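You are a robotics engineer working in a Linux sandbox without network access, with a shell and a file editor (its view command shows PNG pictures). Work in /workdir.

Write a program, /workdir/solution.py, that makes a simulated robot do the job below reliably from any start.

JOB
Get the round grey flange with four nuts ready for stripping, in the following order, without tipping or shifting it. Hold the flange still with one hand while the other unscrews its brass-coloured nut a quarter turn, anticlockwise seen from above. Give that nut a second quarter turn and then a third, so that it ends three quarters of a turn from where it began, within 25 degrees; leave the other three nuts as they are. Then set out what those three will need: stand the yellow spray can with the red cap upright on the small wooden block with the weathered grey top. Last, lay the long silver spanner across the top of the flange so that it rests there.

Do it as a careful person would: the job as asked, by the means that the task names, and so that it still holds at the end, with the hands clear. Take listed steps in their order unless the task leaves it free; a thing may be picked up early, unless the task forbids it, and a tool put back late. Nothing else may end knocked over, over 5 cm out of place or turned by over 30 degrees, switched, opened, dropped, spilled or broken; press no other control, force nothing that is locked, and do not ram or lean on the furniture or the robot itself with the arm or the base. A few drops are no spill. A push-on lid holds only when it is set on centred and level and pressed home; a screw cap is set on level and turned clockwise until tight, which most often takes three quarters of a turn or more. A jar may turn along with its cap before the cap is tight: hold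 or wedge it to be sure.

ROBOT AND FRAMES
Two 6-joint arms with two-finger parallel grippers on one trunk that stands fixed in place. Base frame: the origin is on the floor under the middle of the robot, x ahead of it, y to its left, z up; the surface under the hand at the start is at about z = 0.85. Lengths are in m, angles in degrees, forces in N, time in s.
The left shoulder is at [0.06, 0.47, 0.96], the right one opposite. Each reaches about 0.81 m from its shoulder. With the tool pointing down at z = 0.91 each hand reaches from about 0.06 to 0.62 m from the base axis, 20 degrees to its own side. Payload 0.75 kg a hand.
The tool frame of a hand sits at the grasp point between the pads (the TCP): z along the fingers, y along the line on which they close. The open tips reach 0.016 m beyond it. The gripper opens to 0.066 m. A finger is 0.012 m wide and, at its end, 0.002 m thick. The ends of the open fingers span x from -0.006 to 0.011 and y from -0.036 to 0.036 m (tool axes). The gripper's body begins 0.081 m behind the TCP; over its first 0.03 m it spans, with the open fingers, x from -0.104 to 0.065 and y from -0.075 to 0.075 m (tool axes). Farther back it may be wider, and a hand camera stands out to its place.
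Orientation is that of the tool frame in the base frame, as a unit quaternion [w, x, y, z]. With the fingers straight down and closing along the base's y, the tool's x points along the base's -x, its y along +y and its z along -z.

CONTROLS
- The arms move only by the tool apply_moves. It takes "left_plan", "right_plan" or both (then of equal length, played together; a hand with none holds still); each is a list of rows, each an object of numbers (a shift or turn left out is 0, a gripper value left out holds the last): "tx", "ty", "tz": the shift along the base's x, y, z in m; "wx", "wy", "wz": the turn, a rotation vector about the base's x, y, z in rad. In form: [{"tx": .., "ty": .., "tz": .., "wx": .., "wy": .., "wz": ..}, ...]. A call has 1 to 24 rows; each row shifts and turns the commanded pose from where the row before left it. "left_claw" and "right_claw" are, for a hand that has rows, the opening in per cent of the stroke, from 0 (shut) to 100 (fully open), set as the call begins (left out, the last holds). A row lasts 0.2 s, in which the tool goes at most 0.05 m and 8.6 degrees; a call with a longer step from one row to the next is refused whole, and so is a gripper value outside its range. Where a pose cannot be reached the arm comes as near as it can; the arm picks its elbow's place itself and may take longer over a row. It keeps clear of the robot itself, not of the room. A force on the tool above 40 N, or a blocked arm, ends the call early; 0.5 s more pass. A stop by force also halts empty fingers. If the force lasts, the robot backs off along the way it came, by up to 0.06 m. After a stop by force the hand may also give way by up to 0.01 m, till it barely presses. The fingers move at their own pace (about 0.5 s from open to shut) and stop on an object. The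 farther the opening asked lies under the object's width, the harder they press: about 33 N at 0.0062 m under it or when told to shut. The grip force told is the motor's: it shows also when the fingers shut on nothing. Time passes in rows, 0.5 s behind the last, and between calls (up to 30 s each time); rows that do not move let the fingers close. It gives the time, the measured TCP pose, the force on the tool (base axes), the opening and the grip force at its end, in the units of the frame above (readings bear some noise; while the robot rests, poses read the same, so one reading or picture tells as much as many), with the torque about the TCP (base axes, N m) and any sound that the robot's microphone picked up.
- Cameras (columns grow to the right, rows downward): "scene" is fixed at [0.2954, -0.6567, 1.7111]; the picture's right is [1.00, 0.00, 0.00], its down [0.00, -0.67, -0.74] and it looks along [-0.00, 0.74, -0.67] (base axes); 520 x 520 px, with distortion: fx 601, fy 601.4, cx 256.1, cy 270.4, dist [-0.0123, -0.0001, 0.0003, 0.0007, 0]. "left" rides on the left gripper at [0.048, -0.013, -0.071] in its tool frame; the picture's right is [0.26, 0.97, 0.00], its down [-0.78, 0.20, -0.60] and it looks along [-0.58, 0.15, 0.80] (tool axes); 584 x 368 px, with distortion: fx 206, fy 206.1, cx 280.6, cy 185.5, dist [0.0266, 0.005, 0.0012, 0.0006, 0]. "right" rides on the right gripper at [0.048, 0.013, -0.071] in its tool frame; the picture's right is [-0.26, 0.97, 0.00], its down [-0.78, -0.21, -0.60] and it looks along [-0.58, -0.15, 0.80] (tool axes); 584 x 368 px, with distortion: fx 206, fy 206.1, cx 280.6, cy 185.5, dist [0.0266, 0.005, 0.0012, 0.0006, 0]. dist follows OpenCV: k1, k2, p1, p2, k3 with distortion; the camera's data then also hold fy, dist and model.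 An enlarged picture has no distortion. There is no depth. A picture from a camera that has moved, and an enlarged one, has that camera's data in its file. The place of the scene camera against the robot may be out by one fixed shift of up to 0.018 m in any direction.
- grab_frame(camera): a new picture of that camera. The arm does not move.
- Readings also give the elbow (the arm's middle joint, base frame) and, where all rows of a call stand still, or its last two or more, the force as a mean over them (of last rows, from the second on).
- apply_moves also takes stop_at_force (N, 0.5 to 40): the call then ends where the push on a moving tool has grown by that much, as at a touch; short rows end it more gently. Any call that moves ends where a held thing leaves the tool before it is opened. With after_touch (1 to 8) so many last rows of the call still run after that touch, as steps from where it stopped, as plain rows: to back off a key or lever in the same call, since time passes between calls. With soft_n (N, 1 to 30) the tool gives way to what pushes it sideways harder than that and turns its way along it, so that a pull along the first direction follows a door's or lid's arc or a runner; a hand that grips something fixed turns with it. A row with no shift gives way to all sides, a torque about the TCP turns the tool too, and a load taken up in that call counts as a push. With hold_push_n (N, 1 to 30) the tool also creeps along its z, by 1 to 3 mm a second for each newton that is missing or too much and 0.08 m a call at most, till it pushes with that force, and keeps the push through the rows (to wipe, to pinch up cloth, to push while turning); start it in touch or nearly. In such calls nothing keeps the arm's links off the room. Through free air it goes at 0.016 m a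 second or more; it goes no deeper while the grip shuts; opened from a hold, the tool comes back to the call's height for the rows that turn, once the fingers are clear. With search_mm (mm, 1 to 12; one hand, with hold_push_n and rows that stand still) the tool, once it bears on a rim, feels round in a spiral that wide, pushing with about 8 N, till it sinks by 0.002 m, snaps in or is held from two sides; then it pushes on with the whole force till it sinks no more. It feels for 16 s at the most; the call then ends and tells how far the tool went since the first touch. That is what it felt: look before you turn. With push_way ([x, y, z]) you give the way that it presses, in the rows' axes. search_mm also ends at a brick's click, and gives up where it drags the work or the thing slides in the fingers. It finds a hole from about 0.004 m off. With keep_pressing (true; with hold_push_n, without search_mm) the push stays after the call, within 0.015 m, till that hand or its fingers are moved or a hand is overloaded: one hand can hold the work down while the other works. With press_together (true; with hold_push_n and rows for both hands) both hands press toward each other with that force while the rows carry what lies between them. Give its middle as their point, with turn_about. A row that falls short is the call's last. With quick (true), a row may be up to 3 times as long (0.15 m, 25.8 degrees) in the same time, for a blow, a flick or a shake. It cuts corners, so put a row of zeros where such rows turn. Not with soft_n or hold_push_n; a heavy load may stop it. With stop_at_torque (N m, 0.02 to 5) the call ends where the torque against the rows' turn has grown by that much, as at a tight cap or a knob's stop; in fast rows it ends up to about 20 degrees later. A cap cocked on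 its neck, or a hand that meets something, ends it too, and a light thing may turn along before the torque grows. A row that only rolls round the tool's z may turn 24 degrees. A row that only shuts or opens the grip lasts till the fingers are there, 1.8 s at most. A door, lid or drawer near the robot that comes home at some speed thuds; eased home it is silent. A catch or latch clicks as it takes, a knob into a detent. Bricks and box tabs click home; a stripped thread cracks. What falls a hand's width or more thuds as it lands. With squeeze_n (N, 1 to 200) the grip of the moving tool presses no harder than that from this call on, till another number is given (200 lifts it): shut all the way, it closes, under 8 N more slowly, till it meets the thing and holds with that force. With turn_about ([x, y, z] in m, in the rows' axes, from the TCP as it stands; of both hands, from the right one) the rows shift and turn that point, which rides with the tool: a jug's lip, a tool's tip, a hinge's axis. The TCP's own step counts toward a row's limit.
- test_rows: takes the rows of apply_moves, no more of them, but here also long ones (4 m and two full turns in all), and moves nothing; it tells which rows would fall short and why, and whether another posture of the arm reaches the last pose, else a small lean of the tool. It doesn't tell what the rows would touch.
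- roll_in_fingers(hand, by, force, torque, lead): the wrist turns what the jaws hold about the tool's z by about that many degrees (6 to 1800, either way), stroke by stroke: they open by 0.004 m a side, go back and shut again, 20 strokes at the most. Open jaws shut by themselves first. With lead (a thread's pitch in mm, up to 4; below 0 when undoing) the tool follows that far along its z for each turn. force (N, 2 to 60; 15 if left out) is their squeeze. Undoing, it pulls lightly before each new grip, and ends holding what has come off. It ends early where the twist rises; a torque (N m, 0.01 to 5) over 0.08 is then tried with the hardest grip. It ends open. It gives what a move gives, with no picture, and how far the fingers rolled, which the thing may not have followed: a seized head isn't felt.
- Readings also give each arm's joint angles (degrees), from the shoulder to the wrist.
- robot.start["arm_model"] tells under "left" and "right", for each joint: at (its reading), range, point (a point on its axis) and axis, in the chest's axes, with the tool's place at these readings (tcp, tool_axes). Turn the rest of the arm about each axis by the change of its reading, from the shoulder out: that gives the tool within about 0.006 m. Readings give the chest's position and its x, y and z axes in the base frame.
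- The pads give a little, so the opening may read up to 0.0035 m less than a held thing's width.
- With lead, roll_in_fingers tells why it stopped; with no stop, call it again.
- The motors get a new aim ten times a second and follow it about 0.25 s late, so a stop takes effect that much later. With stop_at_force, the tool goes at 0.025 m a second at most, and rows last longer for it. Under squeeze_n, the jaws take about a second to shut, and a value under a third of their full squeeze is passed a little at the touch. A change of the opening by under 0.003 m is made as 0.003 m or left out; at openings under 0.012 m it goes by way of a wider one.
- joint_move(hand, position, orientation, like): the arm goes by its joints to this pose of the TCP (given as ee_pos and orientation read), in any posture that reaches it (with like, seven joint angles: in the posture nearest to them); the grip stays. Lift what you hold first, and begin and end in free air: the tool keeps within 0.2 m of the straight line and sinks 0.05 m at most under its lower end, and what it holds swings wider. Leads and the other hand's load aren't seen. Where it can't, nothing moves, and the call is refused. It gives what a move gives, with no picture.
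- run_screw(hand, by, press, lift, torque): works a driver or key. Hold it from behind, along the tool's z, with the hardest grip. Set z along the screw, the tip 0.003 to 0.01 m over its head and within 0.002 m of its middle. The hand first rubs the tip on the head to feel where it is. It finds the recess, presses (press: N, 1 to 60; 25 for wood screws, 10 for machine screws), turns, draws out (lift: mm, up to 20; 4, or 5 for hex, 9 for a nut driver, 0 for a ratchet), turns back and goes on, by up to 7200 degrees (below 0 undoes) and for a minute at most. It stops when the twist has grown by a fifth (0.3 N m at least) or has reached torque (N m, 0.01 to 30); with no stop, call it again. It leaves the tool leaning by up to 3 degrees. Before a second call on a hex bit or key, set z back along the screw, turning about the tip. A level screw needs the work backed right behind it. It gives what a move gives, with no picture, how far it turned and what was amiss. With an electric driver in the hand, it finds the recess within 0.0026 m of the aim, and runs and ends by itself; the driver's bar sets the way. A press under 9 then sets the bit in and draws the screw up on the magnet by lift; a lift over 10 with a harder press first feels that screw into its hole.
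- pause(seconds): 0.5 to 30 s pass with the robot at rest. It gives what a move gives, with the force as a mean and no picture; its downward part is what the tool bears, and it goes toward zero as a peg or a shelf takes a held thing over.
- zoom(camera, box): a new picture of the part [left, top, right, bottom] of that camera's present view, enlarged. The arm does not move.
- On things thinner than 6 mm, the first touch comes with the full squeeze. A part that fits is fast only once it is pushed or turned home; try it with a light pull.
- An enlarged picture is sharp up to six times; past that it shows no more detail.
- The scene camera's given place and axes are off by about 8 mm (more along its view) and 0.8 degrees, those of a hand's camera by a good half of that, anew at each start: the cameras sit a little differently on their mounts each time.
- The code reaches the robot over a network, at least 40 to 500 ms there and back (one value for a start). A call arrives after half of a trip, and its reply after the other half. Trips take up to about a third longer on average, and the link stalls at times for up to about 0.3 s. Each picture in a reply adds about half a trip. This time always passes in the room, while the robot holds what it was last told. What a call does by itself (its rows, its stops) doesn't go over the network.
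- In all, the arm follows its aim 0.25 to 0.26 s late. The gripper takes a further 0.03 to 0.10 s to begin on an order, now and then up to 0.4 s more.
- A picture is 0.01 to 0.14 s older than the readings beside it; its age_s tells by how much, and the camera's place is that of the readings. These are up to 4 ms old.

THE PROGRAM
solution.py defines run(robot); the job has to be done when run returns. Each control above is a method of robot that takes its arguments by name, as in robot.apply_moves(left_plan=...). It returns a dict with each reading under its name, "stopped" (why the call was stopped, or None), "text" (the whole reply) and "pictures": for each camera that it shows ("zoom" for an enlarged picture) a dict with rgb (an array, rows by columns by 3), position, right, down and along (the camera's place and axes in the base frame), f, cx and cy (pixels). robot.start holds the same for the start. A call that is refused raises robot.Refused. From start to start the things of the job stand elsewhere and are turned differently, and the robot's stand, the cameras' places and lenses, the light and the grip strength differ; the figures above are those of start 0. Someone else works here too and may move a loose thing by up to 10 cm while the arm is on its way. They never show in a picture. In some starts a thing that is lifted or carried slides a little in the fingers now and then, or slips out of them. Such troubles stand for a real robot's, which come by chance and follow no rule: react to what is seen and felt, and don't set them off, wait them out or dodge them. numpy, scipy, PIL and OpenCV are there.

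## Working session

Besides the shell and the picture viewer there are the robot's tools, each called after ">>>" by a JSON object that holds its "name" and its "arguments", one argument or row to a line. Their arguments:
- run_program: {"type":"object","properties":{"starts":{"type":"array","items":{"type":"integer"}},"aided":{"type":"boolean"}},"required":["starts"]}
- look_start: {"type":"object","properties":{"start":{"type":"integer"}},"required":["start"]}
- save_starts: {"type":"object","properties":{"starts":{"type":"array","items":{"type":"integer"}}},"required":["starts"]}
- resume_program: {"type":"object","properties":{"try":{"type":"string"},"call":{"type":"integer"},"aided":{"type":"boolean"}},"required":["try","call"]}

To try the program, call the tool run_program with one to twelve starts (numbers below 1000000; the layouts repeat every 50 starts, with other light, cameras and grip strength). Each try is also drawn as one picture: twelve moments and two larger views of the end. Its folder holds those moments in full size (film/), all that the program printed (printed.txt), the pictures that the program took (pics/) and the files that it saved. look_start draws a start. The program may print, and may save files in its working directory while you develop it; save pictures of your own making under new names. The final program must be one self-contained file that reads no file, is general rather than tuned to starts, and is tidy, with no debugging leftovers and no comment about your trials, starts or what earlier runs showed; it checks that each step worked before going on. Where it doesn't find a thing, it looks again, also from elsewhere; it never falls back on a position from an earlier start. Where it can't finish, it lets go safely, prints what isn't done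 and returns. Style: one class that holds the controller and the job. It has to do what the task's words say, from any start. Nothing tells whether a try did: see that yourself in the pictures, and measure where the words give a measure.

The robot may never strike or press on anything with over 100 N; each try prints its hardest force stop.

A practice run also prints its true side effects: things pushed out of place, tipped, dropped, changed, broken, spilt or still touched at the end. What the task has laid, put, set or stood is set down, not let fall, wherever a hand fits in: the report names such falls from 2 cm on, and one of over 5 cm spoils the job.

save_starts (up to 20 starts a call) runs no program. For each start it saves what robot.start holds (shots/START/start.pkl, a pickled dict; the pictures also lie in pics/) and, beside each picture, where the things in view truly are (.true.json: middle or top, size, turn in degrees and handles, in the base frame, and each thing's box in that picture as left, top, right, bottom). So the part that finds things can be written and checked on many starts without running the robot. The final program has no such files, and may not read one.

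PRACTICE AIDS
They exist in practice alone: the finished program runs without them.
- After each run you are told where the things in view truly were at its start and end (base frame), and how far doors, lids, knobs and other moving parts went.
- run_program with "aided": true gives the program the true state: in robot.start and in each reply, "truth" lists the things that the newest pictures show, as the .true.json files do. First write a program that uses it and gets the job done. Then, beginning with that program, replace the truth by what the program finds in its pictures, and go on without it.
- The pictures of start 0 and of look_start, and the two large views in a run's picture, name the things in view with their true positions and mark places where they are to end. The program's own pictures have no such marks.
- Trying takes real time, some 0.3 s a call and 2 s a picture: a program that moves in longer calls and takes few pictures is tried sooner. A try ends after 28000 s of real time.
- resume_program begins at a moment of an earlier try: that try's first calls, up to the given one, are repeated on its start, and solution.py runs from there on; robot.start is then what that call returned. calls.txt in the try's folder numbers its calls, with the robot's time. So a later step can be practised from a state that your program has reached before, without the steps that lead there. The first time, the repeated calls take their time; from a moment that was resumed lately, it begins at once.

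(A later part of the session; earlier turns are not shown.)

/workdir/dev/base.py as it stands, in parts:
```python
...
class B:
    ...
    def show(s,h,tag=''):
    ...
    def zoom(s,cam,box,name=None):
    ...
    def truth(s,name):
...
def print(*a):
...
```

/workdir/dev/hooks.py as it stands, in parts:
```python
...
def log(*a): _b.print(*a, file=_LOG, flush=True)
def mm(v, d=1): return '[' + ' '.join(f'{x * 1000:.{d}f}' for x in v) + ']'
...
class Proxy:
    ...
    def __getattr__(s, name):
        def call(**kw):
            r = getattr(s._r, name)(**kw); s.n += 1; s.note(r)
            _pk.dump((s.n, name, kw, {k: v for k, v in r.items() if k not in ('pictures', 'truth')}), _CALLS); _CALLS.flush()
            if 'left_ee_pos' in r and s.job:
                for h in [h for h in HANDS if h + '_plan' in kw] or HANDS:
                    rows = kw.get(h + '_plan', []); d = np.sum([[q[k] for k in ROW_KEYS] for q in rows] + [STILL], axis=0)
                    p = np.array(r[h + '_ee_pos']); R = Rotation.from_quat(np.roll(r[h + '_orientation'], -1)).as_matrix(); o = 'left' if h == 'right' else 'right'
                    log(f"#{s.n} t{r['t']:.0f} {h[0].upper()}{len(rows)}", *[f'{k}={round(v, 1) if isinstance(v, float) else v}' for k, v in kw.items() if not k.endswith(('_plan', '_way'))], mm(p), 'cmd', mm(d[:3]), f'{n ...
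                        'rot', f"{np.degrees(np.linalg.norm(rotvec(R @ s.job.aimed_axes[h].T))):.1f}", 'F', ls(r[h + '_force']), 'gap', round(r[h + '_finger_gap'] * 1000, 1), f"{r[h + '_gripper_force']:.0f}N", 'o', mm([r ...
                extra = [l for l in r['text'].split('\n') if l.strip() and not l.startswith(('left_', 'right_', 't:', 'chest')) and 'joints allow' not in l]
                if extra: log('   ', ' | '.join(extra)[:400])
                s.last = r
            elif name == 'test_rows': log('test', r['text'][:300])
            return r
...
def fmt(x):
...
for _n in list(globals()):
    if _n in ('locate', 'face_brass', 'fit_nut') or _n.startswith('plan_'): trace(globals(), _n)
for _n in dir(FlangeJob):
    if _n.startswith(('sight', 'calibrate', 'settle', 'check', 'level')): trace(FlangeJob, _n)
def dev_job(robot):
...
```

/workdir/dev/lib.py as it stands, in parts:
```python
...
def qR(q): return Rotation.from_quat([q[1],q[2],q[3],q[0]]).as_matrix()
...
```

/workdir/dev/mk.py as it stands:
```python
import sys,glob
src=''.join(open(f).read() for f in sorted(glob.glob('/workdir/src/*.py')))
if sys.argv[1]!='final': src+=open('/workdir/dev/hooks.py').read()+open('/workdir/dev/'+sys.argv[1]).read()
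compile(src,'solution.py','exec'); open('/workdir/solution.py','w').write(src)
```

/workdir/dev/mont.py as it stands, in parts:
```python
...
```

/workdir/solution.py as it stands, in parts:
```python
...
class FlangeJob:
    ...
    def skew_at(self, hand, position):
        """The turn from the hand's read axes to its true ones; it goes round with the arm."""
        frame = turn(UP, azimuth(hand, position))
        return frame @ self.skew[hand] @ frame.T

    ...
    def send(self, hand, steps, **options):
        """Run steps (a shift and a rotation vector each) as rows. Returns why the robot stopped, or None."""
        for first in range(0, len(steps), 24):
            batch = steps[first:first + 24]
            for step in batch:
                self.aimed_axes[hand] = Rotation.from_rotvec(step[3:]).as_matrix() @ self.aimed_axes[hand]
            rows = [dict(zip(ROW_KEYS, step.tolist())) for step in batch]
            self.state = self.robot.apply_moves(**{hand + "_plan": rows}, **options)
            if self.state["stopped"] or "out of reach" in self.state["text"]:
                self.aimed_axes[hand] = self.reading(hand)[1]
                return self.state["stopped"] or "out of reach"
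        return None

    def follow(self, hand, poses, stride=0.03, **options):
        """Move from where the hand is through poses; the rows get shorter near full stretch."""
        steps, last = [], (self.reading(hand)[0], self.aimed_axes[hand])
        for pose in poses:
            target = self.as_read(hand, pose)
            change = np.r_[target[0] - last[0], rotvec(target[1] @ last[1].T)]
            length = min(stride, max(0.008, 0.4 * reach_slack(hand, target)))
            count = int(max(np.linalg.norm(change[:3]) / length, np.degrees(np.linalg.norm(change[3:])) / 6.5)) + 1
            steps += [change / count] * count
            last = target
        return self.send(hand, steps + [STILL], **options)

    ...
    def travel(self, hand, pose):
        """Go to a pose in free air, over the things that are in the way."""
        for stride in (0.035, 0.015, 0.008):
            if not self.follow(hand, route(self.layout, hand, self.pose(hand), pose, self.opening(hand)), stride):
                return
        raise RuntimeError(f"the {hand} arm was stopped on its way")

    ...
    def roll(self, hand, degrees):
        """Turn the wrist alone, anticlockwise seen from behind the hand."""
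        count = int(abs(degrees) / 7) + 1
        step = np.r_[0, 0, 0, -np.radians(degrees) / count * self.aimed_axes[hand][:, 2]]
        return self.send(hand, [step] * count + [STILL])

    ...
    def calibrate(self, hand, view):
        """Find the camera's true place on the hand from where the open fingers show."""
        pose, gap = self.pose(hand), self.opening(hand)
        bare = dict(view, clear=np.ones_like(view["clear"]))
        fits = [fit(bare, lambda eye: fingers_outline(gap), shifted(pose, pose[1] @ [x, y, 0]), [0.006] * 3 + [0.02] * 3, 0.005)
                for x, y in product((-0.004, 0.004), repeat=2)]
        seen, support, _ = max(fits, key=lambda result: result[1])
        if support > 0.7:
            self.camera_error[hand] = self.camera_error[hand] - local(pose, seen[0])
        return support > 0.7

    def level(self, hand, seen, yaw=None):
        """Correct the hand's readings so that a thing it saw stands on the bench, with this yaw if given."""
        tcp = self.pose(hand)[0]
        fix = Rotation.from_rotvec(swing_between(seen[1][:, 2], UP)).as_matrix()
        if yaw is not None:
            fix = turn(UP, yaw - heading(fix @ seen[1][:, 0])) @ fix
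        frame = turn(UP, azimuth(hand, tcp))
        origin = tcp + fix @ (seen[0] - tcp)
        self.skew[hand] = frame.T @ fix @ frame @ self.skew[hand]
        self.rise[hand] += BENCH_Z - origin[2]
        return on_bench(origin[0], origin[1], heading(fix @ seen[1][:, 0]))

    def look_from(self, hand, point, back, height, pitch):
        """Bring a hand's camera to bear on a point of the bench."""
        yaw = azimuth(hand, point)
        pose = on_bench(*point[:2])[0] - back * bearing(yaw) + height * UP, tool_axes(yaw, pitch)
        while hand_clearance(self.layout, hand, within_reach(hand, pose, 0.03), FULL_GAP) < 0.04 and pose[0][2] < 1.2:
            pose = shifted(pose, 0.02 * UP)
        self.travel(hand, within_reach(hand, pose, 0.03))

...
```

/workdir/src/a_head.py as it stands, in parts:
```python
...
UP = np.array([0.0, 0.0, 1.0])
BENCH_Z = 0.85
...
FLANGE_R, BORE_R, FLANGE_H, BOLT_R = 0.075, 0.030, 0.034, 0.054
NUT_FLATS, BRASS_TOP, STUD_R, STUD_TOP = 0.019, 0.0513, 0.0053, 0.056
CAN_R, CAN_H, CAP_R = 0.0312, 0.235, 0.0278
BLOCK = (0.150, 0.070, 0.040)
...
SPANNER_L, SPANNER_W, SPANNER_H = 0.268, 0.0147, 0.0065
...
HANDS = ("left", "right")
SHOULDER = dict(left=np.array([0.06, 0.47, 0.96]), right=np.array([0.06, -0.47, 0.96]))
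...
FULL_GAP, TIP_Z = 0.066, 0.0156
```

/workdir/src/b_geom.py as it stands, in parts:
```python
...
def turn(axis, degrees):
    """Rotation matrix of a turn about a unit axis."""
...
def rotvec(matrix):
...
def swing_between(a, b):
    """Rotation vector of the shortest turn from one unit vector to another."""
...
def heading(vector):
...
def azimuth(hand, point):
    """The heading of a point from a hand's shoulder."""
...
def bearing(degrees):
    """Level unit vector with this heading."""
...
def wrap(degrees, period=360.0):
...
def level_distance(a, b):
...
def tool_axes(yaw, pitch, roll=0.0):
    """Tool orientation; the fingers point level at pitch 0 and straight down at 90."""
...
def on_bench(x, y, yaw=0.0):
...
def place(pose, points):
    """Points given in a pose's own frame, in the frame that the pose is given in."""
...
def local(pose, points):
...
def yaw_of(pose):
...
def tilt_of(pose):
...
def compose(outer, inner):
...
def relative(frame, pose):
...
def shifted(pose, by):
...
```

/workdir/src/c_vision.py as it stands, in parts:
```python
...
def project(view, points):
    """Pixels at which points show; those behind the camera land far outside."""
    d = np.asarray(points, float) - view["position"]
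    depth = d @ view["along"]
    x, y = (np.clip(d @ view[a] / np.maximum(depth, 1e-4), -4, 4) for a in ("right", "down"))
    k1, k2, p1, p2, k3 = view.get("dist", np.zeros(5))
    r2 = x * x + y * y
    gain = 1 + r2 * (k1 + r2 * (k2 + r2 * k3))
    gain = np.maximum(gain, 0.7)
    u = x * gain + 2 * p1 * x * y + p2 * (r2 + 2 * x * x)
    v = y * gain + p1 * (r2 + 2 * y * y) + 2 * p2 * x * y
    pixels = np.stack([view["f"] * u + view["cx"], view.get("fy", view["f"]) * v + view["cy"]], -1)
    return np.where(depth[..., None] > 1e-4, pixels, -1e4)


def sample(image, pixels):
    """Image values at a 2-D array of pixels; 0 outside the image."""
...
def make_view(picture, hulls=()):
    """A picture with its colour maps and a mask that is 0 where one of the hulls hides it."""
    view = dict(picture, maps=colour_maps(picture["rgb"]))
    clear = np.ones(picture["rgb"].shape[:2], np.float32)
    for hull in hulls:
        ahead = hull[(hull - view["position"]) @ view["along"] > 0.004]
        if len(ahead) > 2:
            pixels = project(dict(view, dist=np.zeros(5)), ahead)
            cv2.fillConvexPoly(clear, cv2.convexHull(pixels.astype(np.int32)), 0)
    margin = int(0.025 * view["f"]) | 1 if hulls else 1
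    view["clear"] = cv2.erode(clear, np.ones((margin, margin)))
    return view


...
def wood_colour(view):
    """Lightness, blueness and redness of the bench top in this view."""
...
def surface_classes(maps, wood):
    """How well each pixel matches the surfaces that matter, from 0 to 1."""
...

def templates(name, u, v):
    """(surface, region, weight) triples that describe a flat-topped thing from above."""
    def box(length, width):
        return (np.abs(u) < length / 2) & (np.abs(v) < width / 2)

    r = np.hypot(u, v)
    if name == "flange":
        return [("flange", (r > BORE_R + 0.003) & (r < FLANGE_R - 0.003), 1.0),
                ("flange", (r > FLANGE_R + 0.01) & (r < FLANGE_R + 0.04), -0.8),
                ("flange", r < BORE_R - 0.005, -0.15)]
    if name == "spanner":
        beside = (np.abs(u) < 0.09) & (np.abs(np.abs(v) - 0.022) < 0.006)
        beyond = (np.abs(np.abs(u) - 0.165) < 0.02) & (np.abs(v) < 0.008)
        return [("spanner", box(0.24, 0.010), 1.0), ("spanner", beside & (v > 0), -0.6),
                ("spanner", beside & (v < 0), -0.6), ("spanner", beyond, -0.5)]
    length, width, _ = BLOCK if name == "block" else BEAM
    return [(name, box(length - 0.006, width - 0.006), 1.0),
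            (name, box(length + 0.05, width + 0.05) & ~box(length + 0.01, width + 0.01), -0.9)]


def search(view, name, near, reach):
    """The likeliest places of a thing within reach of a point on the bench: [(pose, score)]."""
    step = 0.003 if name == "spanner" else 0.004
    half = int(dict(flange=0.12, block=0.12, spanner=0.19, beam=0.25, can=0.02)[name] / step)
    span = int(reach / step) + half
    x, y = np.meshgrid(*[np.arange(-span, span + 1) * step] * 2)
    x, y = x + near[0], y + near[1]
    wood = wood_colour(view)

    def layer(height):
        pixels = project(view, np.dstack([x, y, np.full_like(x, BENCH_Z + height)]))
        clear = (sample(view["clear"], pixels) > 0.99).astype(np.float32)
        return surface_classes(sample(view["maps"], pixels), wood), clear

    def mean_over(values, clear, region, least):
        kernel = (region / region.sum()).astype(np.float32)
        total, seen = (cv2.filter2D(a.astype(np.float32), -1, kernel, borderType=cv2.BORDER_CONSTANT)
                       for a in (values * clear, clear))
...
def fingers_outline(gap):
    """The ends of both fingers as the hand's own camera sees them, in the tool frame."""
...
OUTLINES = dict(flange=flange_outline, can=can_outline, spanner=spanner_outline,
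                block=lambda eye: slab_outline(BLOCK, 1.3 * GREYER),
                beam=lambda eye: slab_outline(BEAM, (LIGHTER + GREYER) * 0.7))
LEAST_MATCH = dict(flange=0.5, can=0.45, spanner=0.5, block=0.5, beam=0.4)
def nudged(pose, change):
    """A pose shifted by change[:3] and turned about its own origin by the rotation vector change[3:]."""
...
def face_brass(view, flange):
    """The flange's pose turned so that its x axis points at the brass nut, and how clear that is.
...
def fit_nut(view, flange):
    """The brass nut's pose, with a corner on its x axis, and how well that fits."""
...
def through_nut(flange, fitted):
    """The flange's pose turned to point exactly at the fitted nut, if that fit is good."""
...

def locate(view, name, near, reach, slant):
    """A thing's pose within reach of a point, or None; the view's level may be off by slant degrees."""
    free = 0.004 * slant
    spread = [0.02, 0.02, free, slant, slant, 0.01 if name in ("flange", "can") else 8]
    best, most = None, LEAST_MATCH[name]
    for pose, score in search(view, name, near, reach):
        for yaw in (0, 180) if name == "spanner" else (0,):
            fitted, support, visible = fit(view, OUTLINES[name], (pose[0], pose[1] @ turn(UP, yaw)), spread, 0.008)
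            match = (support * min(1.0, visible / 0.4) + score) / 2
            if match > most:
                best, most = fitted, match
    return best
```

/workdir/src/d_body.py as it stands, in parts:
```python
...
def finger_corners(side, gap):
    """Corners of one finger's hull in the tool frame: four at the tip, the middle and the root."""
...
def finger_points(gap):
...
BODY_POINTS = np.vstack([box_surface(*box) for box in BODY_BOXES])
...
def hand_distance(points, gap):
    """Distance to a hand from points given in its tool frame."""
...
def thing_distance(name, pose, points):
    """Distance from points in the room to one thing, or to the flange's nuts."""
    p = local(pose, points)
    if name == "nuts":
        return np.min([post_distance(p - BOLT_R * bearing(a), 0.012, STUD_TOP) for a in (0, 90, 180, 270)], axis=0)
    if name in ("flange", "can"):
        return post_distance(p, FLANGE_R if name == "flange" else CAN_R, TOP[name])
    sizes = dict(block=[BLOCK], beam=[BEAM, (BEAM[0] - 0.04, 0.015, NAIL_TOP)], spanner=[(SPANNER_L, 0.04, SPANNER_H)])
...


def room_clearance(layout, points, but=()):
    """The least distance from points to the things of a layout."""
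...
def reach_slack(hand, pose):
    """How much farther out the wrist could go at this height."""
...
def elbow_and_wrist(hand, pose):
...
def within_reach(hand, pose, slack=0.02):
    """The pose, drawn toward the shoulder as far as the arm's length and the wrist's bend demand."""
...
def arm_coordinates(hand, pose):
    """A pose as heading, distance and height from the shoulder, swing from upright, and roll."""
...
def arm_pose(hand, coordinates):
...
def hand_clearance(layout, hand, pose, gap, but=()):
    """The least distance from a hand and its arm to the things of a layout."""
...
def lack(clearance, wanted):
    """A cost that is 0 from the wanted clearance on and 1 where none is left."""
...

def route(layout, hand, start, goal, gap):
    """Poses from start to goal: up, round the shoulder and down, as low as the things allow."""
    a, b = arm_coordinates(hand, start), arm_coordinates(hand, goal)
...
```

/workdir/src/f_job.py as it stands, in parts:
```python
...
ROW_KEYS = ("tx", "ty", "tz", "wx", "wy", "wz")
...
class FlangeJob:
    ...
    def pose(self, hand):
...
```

```bash
cd /workdir; cat > dev/joints.py <<'E'
from lib import *
def load(d):
    f=open(d+'/calls.pkl','rb'); out=[]
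    while True:
        try: out.append(pickle.load(f))
        except EOFError: return out
def ik(hand,pose):
    e,w=elbow_and_wrist(hand,pose); az=heading(w-SHOULDER[hand]); u=e-SHOULDER[hand]; f=w-e
    el=lambda v:np.degrees(np.arctan2(v[2],v@bearing(az)))
    q2=90-el(u)-11.31; q4=90-el(f)-q2
    R=(turn(UP,az)@turn([0,1,0],-el(f))).T@pose[1][:,2]
    return np.array([-az if hand=='left' else az,q2,q4,np.degrees(np.arctan2(R[1],-R[2])),np.degrees(np.arccos(R[0]))])
if __name__=='__main__':
    C=load(sys.argv[1]); h='left'; rd=lambda r:(np.array(r[h+'_ee_pos']),qR(r[h+'_orientation']))
    aim=rd(C[0][3]); t=0
    for n,name,kw,r in C[1:]:
        rows=kw.get(h+'_plan',[]); a0=aim
        for q in rows: aim=nudged(aim,np.array([q[k] for k in ROW_KEYS]))
        if r['stopped']: aim=rd(r)
        print(n,len(rows),'dt%.1f'%(r['t']-t),'dz%3.0f'%((aim[0]-a0[0])[2]*1000),'rl%3.0f'%np.degrees(rotvec(aim[1]@a0[1].T))[2],((rd(r)[0]-aim[0])*1000).round(1),(ik(h,rd(r))-ik(h,aim)).round(1)); t=r['t']
E
python3 dev/joints.py runs/010_start1 | sed 's/  */ /g' > /tmp/a; python3 dev/joints.py runs/010_start8 | sed 's/  */ /g' | cut -d'[' -f2- > /tmp/b; paste /tmp/a /tmp/b
```

```text
1 20 dt4.6 dz-123 rl-26 [-3.4 -1.4 -1.5] [ 0.1 -0.4 1. -0.4 -0.2]	-2.4 1.2 -3.5] [-0.2 -0.6 1.6 -0.4 -0.7]
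2 8 dt2.2 dz-39 rl 0 [-4.3 -0.8 -2.1] [ 0.1 -0.9 2.1 -0.5 -0.7]	-1. 1.8 -3.2] [-0.3 -0.2 1. -0.5 -0.3]
3 2 dt1.1 dz-15 rl 0 [-4.3 -0.6 -8.5] [ 0.1 -0. 1.7 -0.5 -0.5]	-0.4 1.4 -2.9] [-0.3 -0. 0.6 -0.6 -0.2]
4 2 dt1.0 dz 15 rl 0 [-4.5 -0.3 -4.1] [ 0. -0.9 2.4 -0.5 -0.8]	-1. 1.3 -4.1] [-0.2 -0.2 1.1 -0.5 -0.5]
5 2 dt1.1 dz-15 rl 0 [-3.9 -0.6 -8.6] [ 0. 0.1 1.4 -0.5 -0.4]	-0.3 1.5 -3.2] [-0.3 0.2 0.3 -0.6 -0. ]
6 2 dt1.0 dz 15 rl 0 [-4.4 -0.5 -3.3] [ 0.1 -0.9 2.4 -0.5 -0.8]	-0.8 1.5 -3. ] [-0.3 -0.1 0.7 -0.5 -0.2]
7 6 dt1.9 dz-15 rl 0 [-3.8 -0.7 -6.9] [ 0.1 -0.1 1.5 -0.5 -0.5]	-1.3 1.8 -5.4] [-0.3 0.2 0.7 -0.5 -0.1]
8 6 dt1.8 dz 15 rl 0 [-3.5 -0.5 -1. ] [ 0. -0.6 1.4 -0.5 -0.3]	-1.1 1.5 -4.7] [-0.3 -0.1 1.1 -0.5 -0.4]
9 6 dt1.9 dz-15 rl 0 [-3.1 -0.7 -6.5] [ 0. 0.3 0.7 -0.5 0.1]	 0. 1.2 -1.2] [-0.3 0.2 -0.2 -0.6 0.3]
10 6 dt1.8 dz 15 rl 0 [-4.4 0.4 -6.7] [-0. -0.7 2.6 -0.5 -1. ]	-1.9 1.9 -8.6] [-0.3 -0.2 2. -0.5 -0.9]
11 21 dt4.8 dz-15 rl 0 [ -3.3 -0.1 -10.5] [-0. 0.4 1.4 -0.5 -0.4]	-0.5 1. -4.6] [-0.3 0.5 -0. -0.5 0.2]
12 21 dt4.9 dz 15 rl 0 [-3.1 0.2 -2.7] [-0. -0.5 1.4 -0.4 -0.3]	-1.2 1.2 -5.3] [-0.3 0.2 0.6 -0.5 -0. ]
13 21 dt4.9 dz-15 rl 0 [-2.4 -0.1 -8.8] [-0. 0.4 0.9 -0.4 -0.2]	-0.2 0.9 -5.2] [-0.3 0.4 0.2 -0.5 -0. ]
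14 21 dt4.8 dz 15 rl 0 [-2.2 0.2 -1.6] [-0. -0.2 0.8 -0.4 -0. ]	-1.1 1. -5.7] [-0.2 0.3 0.6 -0.5 -0. ]
15 2 dt1.0 dz -2 rl 0 [-1.9 0. 0.2] [-0.1 -0.2 0.3 -0.4 0.2]	-1.1 1. -3.6] [-0.2 0.2 0.2 -0.5 0.2]
16 2 dt1.1 dz -2 rl 0 [-2.2 0.1 -4.3] [-0.1 0.2 0.5 -0.4 0.2]	-0.2 0.7 -1.8] [-0.2 0.4 -0.5 -0.5 0.5]
17 2 dt1.0 dz -2 rl 0 [-2.1 0. -4.5] [-0.1 0.1 0.7 -0.4 -0.1]	 0.2 0.5 -1.3] [-0.3 0.4 -0.6 -0.6 0.5]
18 2 dt1.1 dz -2 rl 0 [-1.5 0. -3.8] [-0.1 0.2 0.4 -0.4 0. ]	 0. 0.7 -2.9] [-0.2 0.4 -0.3 -0.5 0.3]
19 2 dt1.0 dz -2 rl 0 [-2.3 0.2 -7.3] [-0.1 0.4 0.6 -0.4 0. ]	 0.2 0.4 -2.3] [-0.3 0.7 -0.9 -0.6 0.8]
20 2 dt1.0 dz 2 rl 0 [-2.7 0.6 -8.5] [-0.1 0.3 1.1 -0.4 -0.2]	-0.5 1. -5.9] [-0.3 0.4 0.5 -0.6 -0.1]
21 2 dt1.1 dz 2 rl 0 [-2.2 0.2 -7.1] [-0.1 0.1 1.2 -0.4 -0.5]	-0.8 1.1 -7.9] [-0.3 0.5 0.6 -0.6 -0.2]
22 2 dt1.0 dz 2 rl 0 [-2.3 0.4 -5.6] [-0.1 0. 1. -0.4 -0.2]	-0.8 1.3 -8.9] [-0.3 0.6 0.7 -0.6 -0.2]
23 2 dt1.1 dz 2 rl 0 [-2.1 0.2 -3.5] [-0.1 -0.1 0.9 -0.4 -0.2]	-0.3 0.8 -5.6] [-0.3 0.5 0.2 -0.6 -0. ]
24 2 dt1.0 dz 2 rl 0 [-2.3 0.5 -3.6] [-0.1 -0.3 1.2 -0.4 -0.3]	-0.5 0.9 -5.8] [-0.3 0.5 0.1 -0.5 0.2]
25 3 dt1.3 dz-15 rl 0 [ -2.8 0.8 -12.7] [-0.1 0.7 1.1 -0.4 -0.3]	 0.7 0.3 -2.8] [-0.3 0.9 -1.2 -0.6 0.8]
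26 0 dt5.6 dz 0 rl 0 [ -3.1 1. -13. ] [-0.1 0.6 1.4 -0.4 -0.4]	-0.1 0.5 -5. ] [-0.3 0.7 -0.3 -0.6 0.3]
27 21 dt4.9 dz 0 rl 0 [ -3.2 1. -12.9] [-0.1 0.5 1.5 -0.4 -0.5]	-0.3 0.7 -5.8] [-0.2 0.7 -0.2 -0.5 0.3]
28 6 dt1.8 dz 0 rl 30 [ -2.8 0.8 -13.6] [-0.1 0.5 1.8 -0.3 -0.8]	 -0.3 1.4 -12.7] [-0.3 0.8 1. -0.4 -0.7]
29 6 dt2.0 dz 0 rl-30 [ -3.4 0.3 -16.4] [-0.1 0.6 2. -0.6 -1. ]	 -1.4 1.7 -11. ] [-0.3 0.6 0.9 -0.6 -0.3]
30 6 dt1.9 dz 0 rl 30 [ -2.5 1.5 -17.1] [-0.1 0.5 2.3 -0.1 -1.3]	 -0.4 2.3 -12.3] [-0.3 0.7 1.1 -0.3 -0.7]
31 6 dt1.9 dz 0 rl-30 [ -2.8 -0.2 -10.2] [-0.1 0.5 1. -0.6 -0.3]	 -1.3 1.7 -11.7] [-0.3 0.7 0.9 -0.5 -0.4]
32 3 dt1.2 dz 15 rl 0 [-3. 0. -3.9] [-0.1 -0.4 1.5 -0.7 -0.5]	 -1.1 1.6 -10.1] [-0.3 0.3 1.4 -0.5 -0.6]
33 6 dt1.9 dz 0 rl 30 [-2.1 1.2 -8.9] [-0.1 -0.3 2.2 -0.2 -1.1]	-0.1 1.5 -9. ] [-0.2 0.3 1.1 -0.3 -0.7]
34 6 dt1.8 dz 0 rl-30 [-2.5 0.5 -8.5] [-0.1 -0.4 2.4 -0.4 -1.3]	-0.8 1.1 -6.8] [-0.3 0.5 0.5 -0.7 -0. ]
35 6 dt1.9 dz 0 rl 30 [-2.3 0.5 -8.1] [-0. -0.3 2.1 -0.3 -1. ]	 -0.5 1.4 -12.2] [-0.2 0.4 1.6 -0.3 -1. ]
36 6 dt1.8 dz 0 rl-30 [-2.5 0.5 -9.3] [-0.1 -0.3 2.3 -0.4 -1.2]	-1.6 0.6 -7.2] [-0.2 0.4 0.7 -0.7 -0. ]
37 3 dt1.3 dz-15 rl 0 [ -2.5 0.2 -13.8] [-0.1 0.6 1.6 -0.4 -0.8]	-1.2 0.6 -9.4] [-0.2 0.8 0.3 -0.6 0. ]
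38 21 dt4.8 dz 0 rl 30 [ -3.1 1.2 -16.8] [-0.1 0.4 2.4 -0.3 -1.3]	 -1.1 2.1 -13.7] [-0.2 0.5 1.7 -0.2 -1. ]
39 21 dt4.9 dz 0 rl-30 [ -3.8 1. -14.9] [-0.1 0.4 2.1 -0.5 -0.9]	 -2. 0.5 -13.1] [-0.2 0.6 1.5 -0.8 -0.8]
40 3 dt1.2 dz 15 rl 0 [-2.9 0.5 -8.2] [-0.1 -0.4 2.4 -0.5 -1.1]	-0.8 0.3 -8.9] [-0.3 0.1 1.5 -0.7 -1. ]
41 2 dt1.4 dz-15 rl 0 [ -4.2 1.3 -17.7] [-0.1 0.4 2.7 -0.5 -1.3]	 -1.2 0.7 -11.3] [-0.3 0.4 1.4 -0.7 -0.9]
42 3 dt1.3 dz 15 rl 0 [-2.8 0.6 -8.5] [-0.1 -0.6 2.7 -0.5 -1.4]	 -1. 0.6 -11.6] [-0.3 0.2 1.8 -0.7 -1.1]
43 13 dt3.2 dz -0 rl 0 [-2.7 0.6 -7.4] [-0.1 -0.5 2.4 -0.5 -1.2]	 -0.9 0.9 -10.2] [-0.3 0.3 1.5 -0.7 -0.8]
44 3 dt1.3 dz-15 rl 0 [ -3.2 0.8 -13.8] [-0.1 0.3 2. -0.6 -1. ]	 -1.2 0.9 -10.1] [-0.3 0.5 1. -0.7 -0.5]
45 13 dt3.2 dz 0 rl 0 [ -3.5 0.9 -14. ] [-0.1 0.2 2.3 -0.6 -1.1]	 -1.1 1.1 -11.9] [-0.3 0.5 1.4 -0.7 -0.8]
```

```bash
cd /workdir; ls runs/009_start6/*.pkl runs/009_start7/*.pkl | tr '\n' ' ' | sed 's#runs/009_start##g'; python3 dev/mont.py dev/m.png 3 0.85 runs/009_start6/v028_right.pkl runs/009_start6/v052_left.pkl runs/009_start6/v053_scene.pkl runs/009_start7/v026_right.pkl runs/009_start7/v040_left.pkl runs/009_start11/v035_right.pkl
```

```text
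6/v000_left.pkl 6/v000_right.pkl 6/v001_scene.pkl 6/v002_scene.pkl 6/v005_scene.pkl 6/v006_scene.pkl 6/v007_left.pkl 6/v008_left.pkl 6/v013_right.pkl 6/v014_right.pkl 6/v019_right.pkl 6/v022_right.pkl 6/v025_right.pkl 6/v028_right.pkl 6/v032_left.pkl 6/v033_left.pkl 6/v037_left.pkl 6/v038_left.pkl 6/v051_left.pkl 6/v052_left.pkl 6/v053_scene.pkl 6/v055_left.pkl 6/v056_left.pkl 6/v057_scene.pkl 6/v059_left.pkl 6/v060_left.pkl 6/v061_scene.pkl 7/v000_left.pkl 7/v000_right.pkl 7/v001_scene.pkl 7/v002_scene.pkl 7/v006_scene.pkl 7/v007_scene.pkl 7/v008_left.pkl 7/v009_left.pkl 7/v014_right.pkl 7/v015_right.pkl 7/v020_right.pkl 7/v023_right.pkl 7/v026_right.pkl 7/v029_right.pkl 7/v032_left.pkl 7/v033_left.pkl 7/v035_left.pkl 7/v036_left.pkl 7/v040_left.pkl 7/v041_left.pkl 7/v042_scene.pkl 7/v044_left.pkl 7/v045_left.pkl 7/v046_scene.pkl 7/v048_left.pkl 7/v049_left.pkl 7/v050_scene.pkl 
```

View /workdir/dev/m.png

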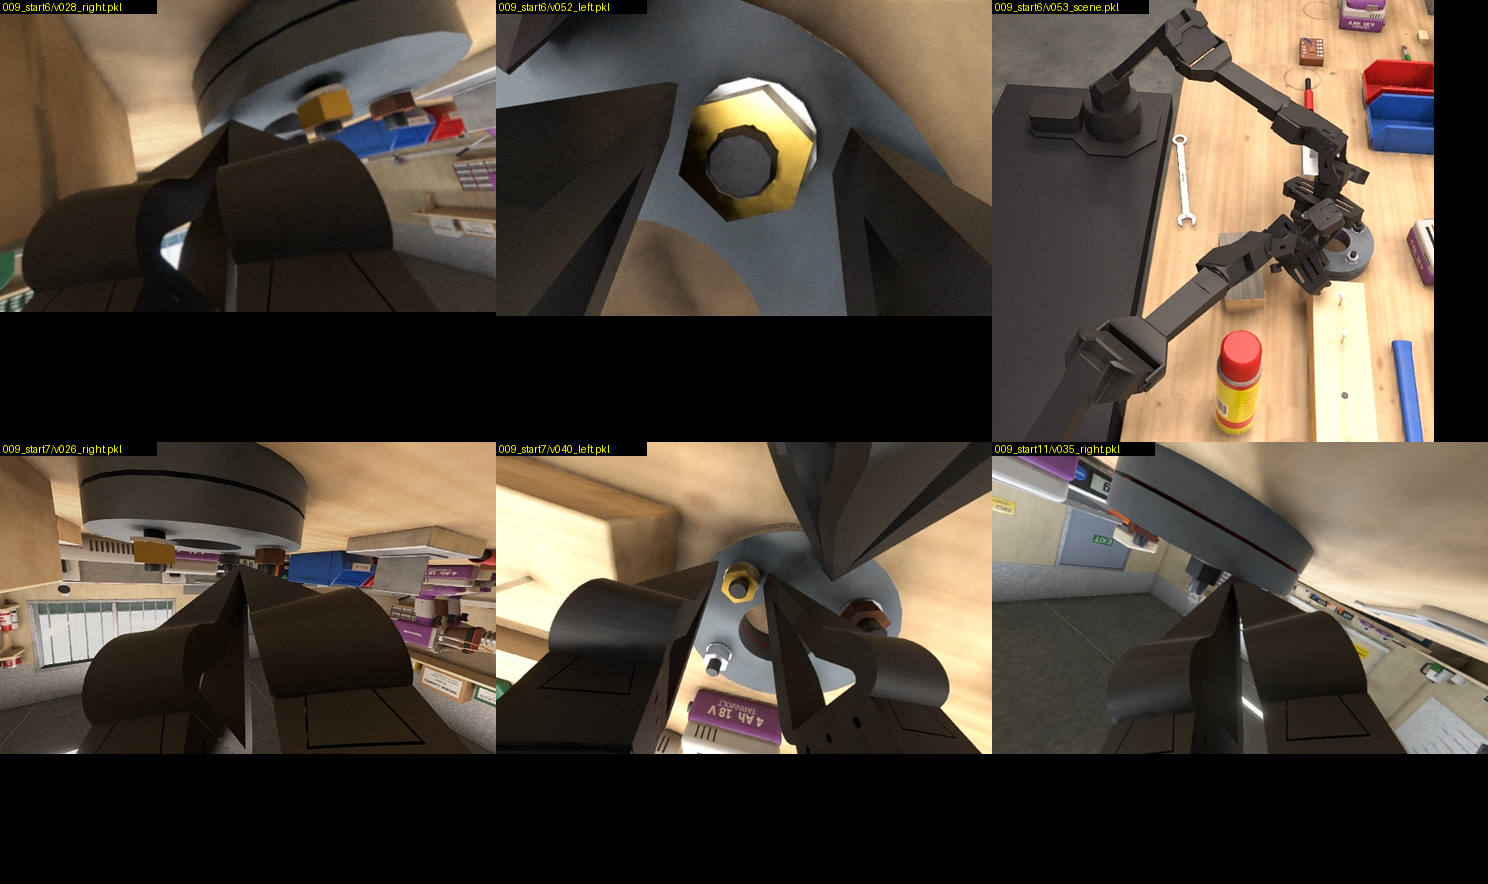

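```bash
cd /workdir; cat > src/e_plan.py <<'E'


# ------------------------------------------------------------------ planning

NUT_GAP, NUT_HOVER, STROKE_ROOM = 0.034, 0.030, 66.0
SPANNER_GAP, CAP_GRIP_Z = 0.040, 0.212
CAN_POINTS = np.array([CAN_R * bearing(a) + z * UP for a in range(0, 360, 30) for z in (0, 0.06, 0.12, CAN_H)])
SPANNER_POINTS = np.array([(x, y * (1 if abs(x) > 0.09 else 0.4), 0)
                           for x in np.linspace(-0.5, 0.5, 13) * SPANNER_L for y in (-0.019, 0.019)])


def nut_pose(flange, yaw, lean):
    """The left hand round the brass nut, leaning by a level rotation vector (degrees)."""
    axes = Rotation.from_rotvec([*lean, 0], degrees=True).as_matrix() @ tool_axes(yaw, 90)
    return place(flange, [BOLT_R, 0, FLANGE_H + 0.0125]) - axes @ [0.002, 0, TIP_Z - 0.0045], axes


def press_pose(spot, yaw, pitch, roll=0.0):
    """A shut hand with the lowest corner of its fingertips on a spot."""
    axes = tool_axes(yaw, pitch, roll)
    tips = np.vstack([finger_corners(side, 0.0)[:4] for side in (1, -1)]) @ axes.T
    weights = np.exp((tips[:, 2].min() - tips[:, 2]) / 0.001)
    return spot - weights @ tips / weights.sum(), axes


def cap_pose(foot, pitch):
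    """The right hand round the cap of a can whose foot is here."""
    return foot + CAP_GRIP_Z * UP, tool_axes(azimuth("right", foot), pitch)


def plan_hold(layout):
    """How both hands fit onto the flange, clear of each other and of the other things.

    Returns the plan's cost, the right hand's pose in the flange's frame, and the left
    hand's lean and the yaw from which it has room to turn.
    """
    flange = layout["flange"]
    shut, ajar = finger_points(0.0), finger_points(NUT_GAP)
    toward = {hand: azimuth(hand, flange[0]) for hand in HANDS}

    def pressing(angle, radius, slant, pitch, roll):
        spot = flange[0] - radius * bearing(toward["right"] + angle) + FLANGE_H * UP
        return press_pose(spot, toward["right"] + slant, pitch, roll)

    def cost(choice):
        angle, radius, slant, pitch, roll, yaw, *lean = choice
        right = pressing(*choice[:5])
        left = [nut_pose(flange, toward["left"] + yaw + turned, lean) for turned in np.linspace(0, STROKE_ROOM, 4)]
        raised = [backed(left[0], NUT_HOVER), backed(left[3], NUT_HOVER), backed(left[1], 0.07)]
        fingers, body = place(right, shut), place(right, BODY_POINTS)
        points = np.vstack([fingers, body])
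        apart = hand_distance(np.vstack([local(pose, points) for pose in left + raised]), NUT_GAP).min()
        left_points = np.vstack([place(pose, ajar) for pose in left] + [place(pose, BODY_POINTS) for pose in left[::3]])
        slack = dict(right=reach_slack("right", right), left=reach_slack("left", raised[0]))
        return (3 * lack(apart, 0.03)
                + 2 * lack(slack["right"], 0.012) + 0.1 * lack(slack["right"], 0.03)
                + 2 * lack(slack["left"], 0.015) + 0.5 * lack(slack["left"], 0.04)
                + 3 * lack(min(body[:, 2].min() - BENCH_Z, thing_distance("flange", flange, body).min()), 0.018)
                + 2 * lack(thing_distance("nuts", flange, points).min(), 0.010)
                + 8 * lack(thing_distance("flange", flange, fingers).min() + 0.01, 0.01)
                + 0.4 * lack(FLANGE_R - radius, 0.015)
                + 3 * lack(hand_clearance(layout, "right", right, 0.0, but=["flange"]), 0.025)
                + 3 * lack(room_clearance(layout, left_points, but=["flange"]), 0.015)
                + 0.08 * (roll / 90) ** 2 + 0.08 * (slant / 45) ** 2 + 0.05 * ((45 - pitch) / 25) ** 2
                + 0.2 * (np.hypot(*lean) / 22) ** 2 + 0.3 * (np.hypot(*lean) / 22) ** 6)

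    bounds = [(-130, 130), (0.040, 0.071), (-50, 50), (14, 65), (-100, 100), (-150, 150 - STROKE_ROOM), (-26, 26), (-26, 26)]
    best = None
    for seed in range(3):
        result = differential_evolution(cost, bounds, popsize=9, maxiter=60, tol=0, mutation=(0.4, 0.9),
                                        recombination=0.8, strategy="randtobest1bin", polish=False, seed=seed)
        best = result if best is None or result.fun < best.fun else best
        if best.fun < 0.8:
            break
    return best.fun, relative(flange, pressing(*best.x[:5])), best.x[6:], toward["left"] + best.x[5]


def plan_aside(layout, pressing, views):
    """The nearest bare spot of the bench where the can is out of the pressing arm's way, or None."""
    can, others = layout["can"][0], without(layout, "can")
    for distance, way in product(np.arange(0.06, 0.26, 0.02), range(0, 360, 15)):
        spot = can + distance * bearing(way)
        path = np.vstack([foot + CAN_POINTS for foot in np.linspace(can, spot, 5)[1:]])
        footing = [spot + r * bearing(a) for r in (0.02, 0.05) for a in range(0, 360, 30)]
        if (0.30 < level_distance(spot, SHOULDER["right"]) < 0.55 and room_clearance(others, path) > 0.02
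                and hand_clearance(dict(can=on_bench(*spot[:2])), "right", pressing, 0.0) > 0.055
                and bareness(views, footing).min() > 0.5):
            return spot
    return None


def awkwardness(layout, hand, pose, gap, but):
    """A cost for a pose that lies near the arm's limits or near things."""
    wrist = elbow_and_wrist(hand, pose)[1]
    return (3 * lack(0.03 - level_distance(within_reach(hand, backed(pose, 0.04), 0.04)[0], backed(pose, 0.04)[0]), 0.03)
            + 3 * lack(170 - abs(arm_coordinates(hand, pose)[5]), 40)
            + 3 * lack(level_distance(wrist, SHOULDER[hand]) - 0.08, 0.08)
            + 3 * lack(hand_clearance(layout, hand, pose, gap, but), 0.03))


def plan_lay(layout, views, grip):
    """The cost and the pose of the best way to lay the spanner between the nuts with this grip."""
    choices = []
    for yaw in (45, 135, 225, 315):
        laid = compose(layout["flange"], (FLANGE_H * UP, turn(UP, yaw)))
        ends = place(laid, [(x, y, 0) for x in (-0.145, -0.125, -0.105, 0.105, 0.125, 0.145) for y in (-0.02, 0, 0.02)])
        hand = compose(laid, grip)
        choices.append((awkwardness(layout, "left", hand, SPANNER_GAP, ["flange", "spanner"])
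                        + 4 * lack(room_clearance(layout, place(laid, SPANNER_POINTS), ["flange", "spanner"]), 0.02)
                        + 3 * (1 - bareness(views, ends).mean())
                        + 0.2 * (arm_coordinates("left", hand)[5] / 120) ** 2, laid))
    return min(choices, key=lambda choice: choice[0])


def plan_spanner_grip(layout, views):
    """The left hand's pose in the spanner's frame that suits both picking it up and laying it."""
    def cost(choice):
        grip = press_pose(np.zeros(3), *choice)
        pick = compose(layout["spanner"], grip)
        return (awkwardness(layout, "left", pick, SPANNER_GAP, ["spanner"]) + plan_lay(layout, views, grip)[0]
                + 0.2 * (arm_coordinates("left", pick)[5] / 120) ** 2 + 0.5 * ((88 - choice[1]) / 30) ** 2)

    return press_pose(np.zeros(3), *min(product((0, 180), (88, 80, 72, 64, 56)), key=cost))
E
python3 - <<'E'
p='/workdir/src/b_geom.py'; s=open(p).read()
s+='''

def backed(pose, by):
    """A hand's pose drawn back along its fingers."""
    return shifted(pose, -by * pose[1][:, 2])


def without(layout, *names):
    return {name: pose for name, pose in layout.items() if name not in names}
'''
open(p,'w').write(s)
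p='/workdir/src/c_vision.py'; s=open(p).read()
s=s.replace('''def templates(''','''def bareness(views, points):
    """For each point, how surely one of the views sees bare bench through it, from 0 to 1."""
    seen = []
    for view in views:
        pixels = project(view, points)[None]
        seen.append(surface_classes(sample(view["maps"], pixels), view["wood"])["wood"] * sample(view["clear"], pixels))
    return np.max(seen, axis=0)[0]


def templates(''')
s=s.replace('''    view["clear"] = cv2.erode(clear, np.ones((margin, margin)))
''','''    view["clear"] = cv2.erode(clear, np.ones((margin, margin)))
    view["wood"] = wood_colour(view)
''').replace('''    wood = wood_colour(view)

    def layer''','''
    def layer''').replace('''surface_classes(sample(view["maps"], pixels), wood), clear''','''surface_classes(sample(view["maps"], pixels), view["wood"]), clear''')
a=s.index('def locate(')
s=s[:a]+'''def locate(view, name, near, reach, slant, height=0.0):
    """The pose of a thing within reach of a point and this high above the bench, or None.

    The view's level may be off by slant degrees.
    """
    view = dict(view, position=view["position"] - height * UP)
    spread = [0.02, 0.02, 0.004 * slant, slant, slant, 0.01 if name in ("flange", "can") else 8]
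    best, most = None, LEAST_MATCH[name]
    for pose, score in search(view, name, near, reach):
        for yaw in (0, 180) if name == "spanner" else (0,):
            fitted, support, visible = fit(view, OUTLINES[name], (pose[0], pose[1] @ turn(UP, yaw)), spread, 0.008)
            match = (support * min(1.0, visible / 0.4) + score) / 2
            if match > most:
                best, most = shifted(fitted, height * UP), match
    return best
'''
open(p,'w').write(s)
p='/workdir/src/d_body.py'; s=open(p).read()
s=s.replace('''    """Distance from points in the room to one thing, or to the flange's nuts."""
    p = local(pose, points)
''','''    """Distance from points in the room to one thing, to the flange's nuts or to the other hand."""
    p = local(pose, points)
    if name == "hand":
        return hand_distance(p, FULL_GAP / 2)
''')
a=s.index('def route(')
s=s[:a]+'''def route(layout, hand, start, goal, gap, load=None, lowest=0.0):
    """Poses from start to goal: up, round the shoulder and down, as low as the things allow.

    load holds points of what the hand carries, in its tool frame.
    """
    def clearance(pose):
        carried = 1.0 if load is None else room_clearance(layout, place(pose, load))
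        return min(hand_clearance(layout, hand, pose, gap), carried)

    a, b = arm_coordinates(hand, start), arm_coordinates(hand, goal)
    wanted = min(0.035, clearance(start) - 0.002, clearance(goal) - 0.002)
    choices = []
    for cruise in np.arange(max(min(a[2], b[2], 1.2), lowest), 1.29, 0.03):
        over = [np.r_[end[:2], max(end[2], cruise), end[3:]] for end in (a, b)]
        across = [within_reach(hand, arm_pose(hand, c)) for c in np.linspace(*over, 11)]
        choices.append((min(map(clearance, across)), across))
        if choices[-1][0] >= wanted:
            break
    return max(choices, key=lambda choice: choice[0])[1] + [goal]
'''
open(p,'w').write(s)
E
cat > src/f_job.py <<'E'


# ------------------------------------------------------ the controller and job

ROW_KEYS = ("tx", "ty", "tz", "wx", "wy", "wz")
STILL = np.zeros(6)
OTHER = dict(left="right", right="left")
THINGS = ("flange", "can", "block", "spanner", "beam")
ATTEMPTS, HOLD_FORCE, LONGEST_STROKE = 5, 8, 33.0


def require(condition, trouble):
    if not condition:
        raise RuntimeError(trouble)


class FlangeJob:
    """Drives the robot through the job. A step that goes wrong raises RuntimeError and is begun afresh."""

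    def __init__(self, robot):
        self.robot, self.state = robot, robot.start
        self.start_poses = {hand: self.reading(hand) for hand in HANDS}
        self.aimed_axes = {hand: self.reading(hand)[1] for hand in HANDS}
        self.skew = {hand: np.eye(3) for hand in HANDS}
        self.rise = {hand: 0.0 for hand in HANDS}
        self.camera_error = {camera: np.zeros(3) for camera in (*HANDS, "scene")}
        self.load = {hand: None for hand in HANDS}
        self.layout, self.overviews = {}, []
        self.turned, self.corner, self.unseen_stroke = 0.0, None, 0.0

    # Readings and their corrections

    def reading(self, hand):
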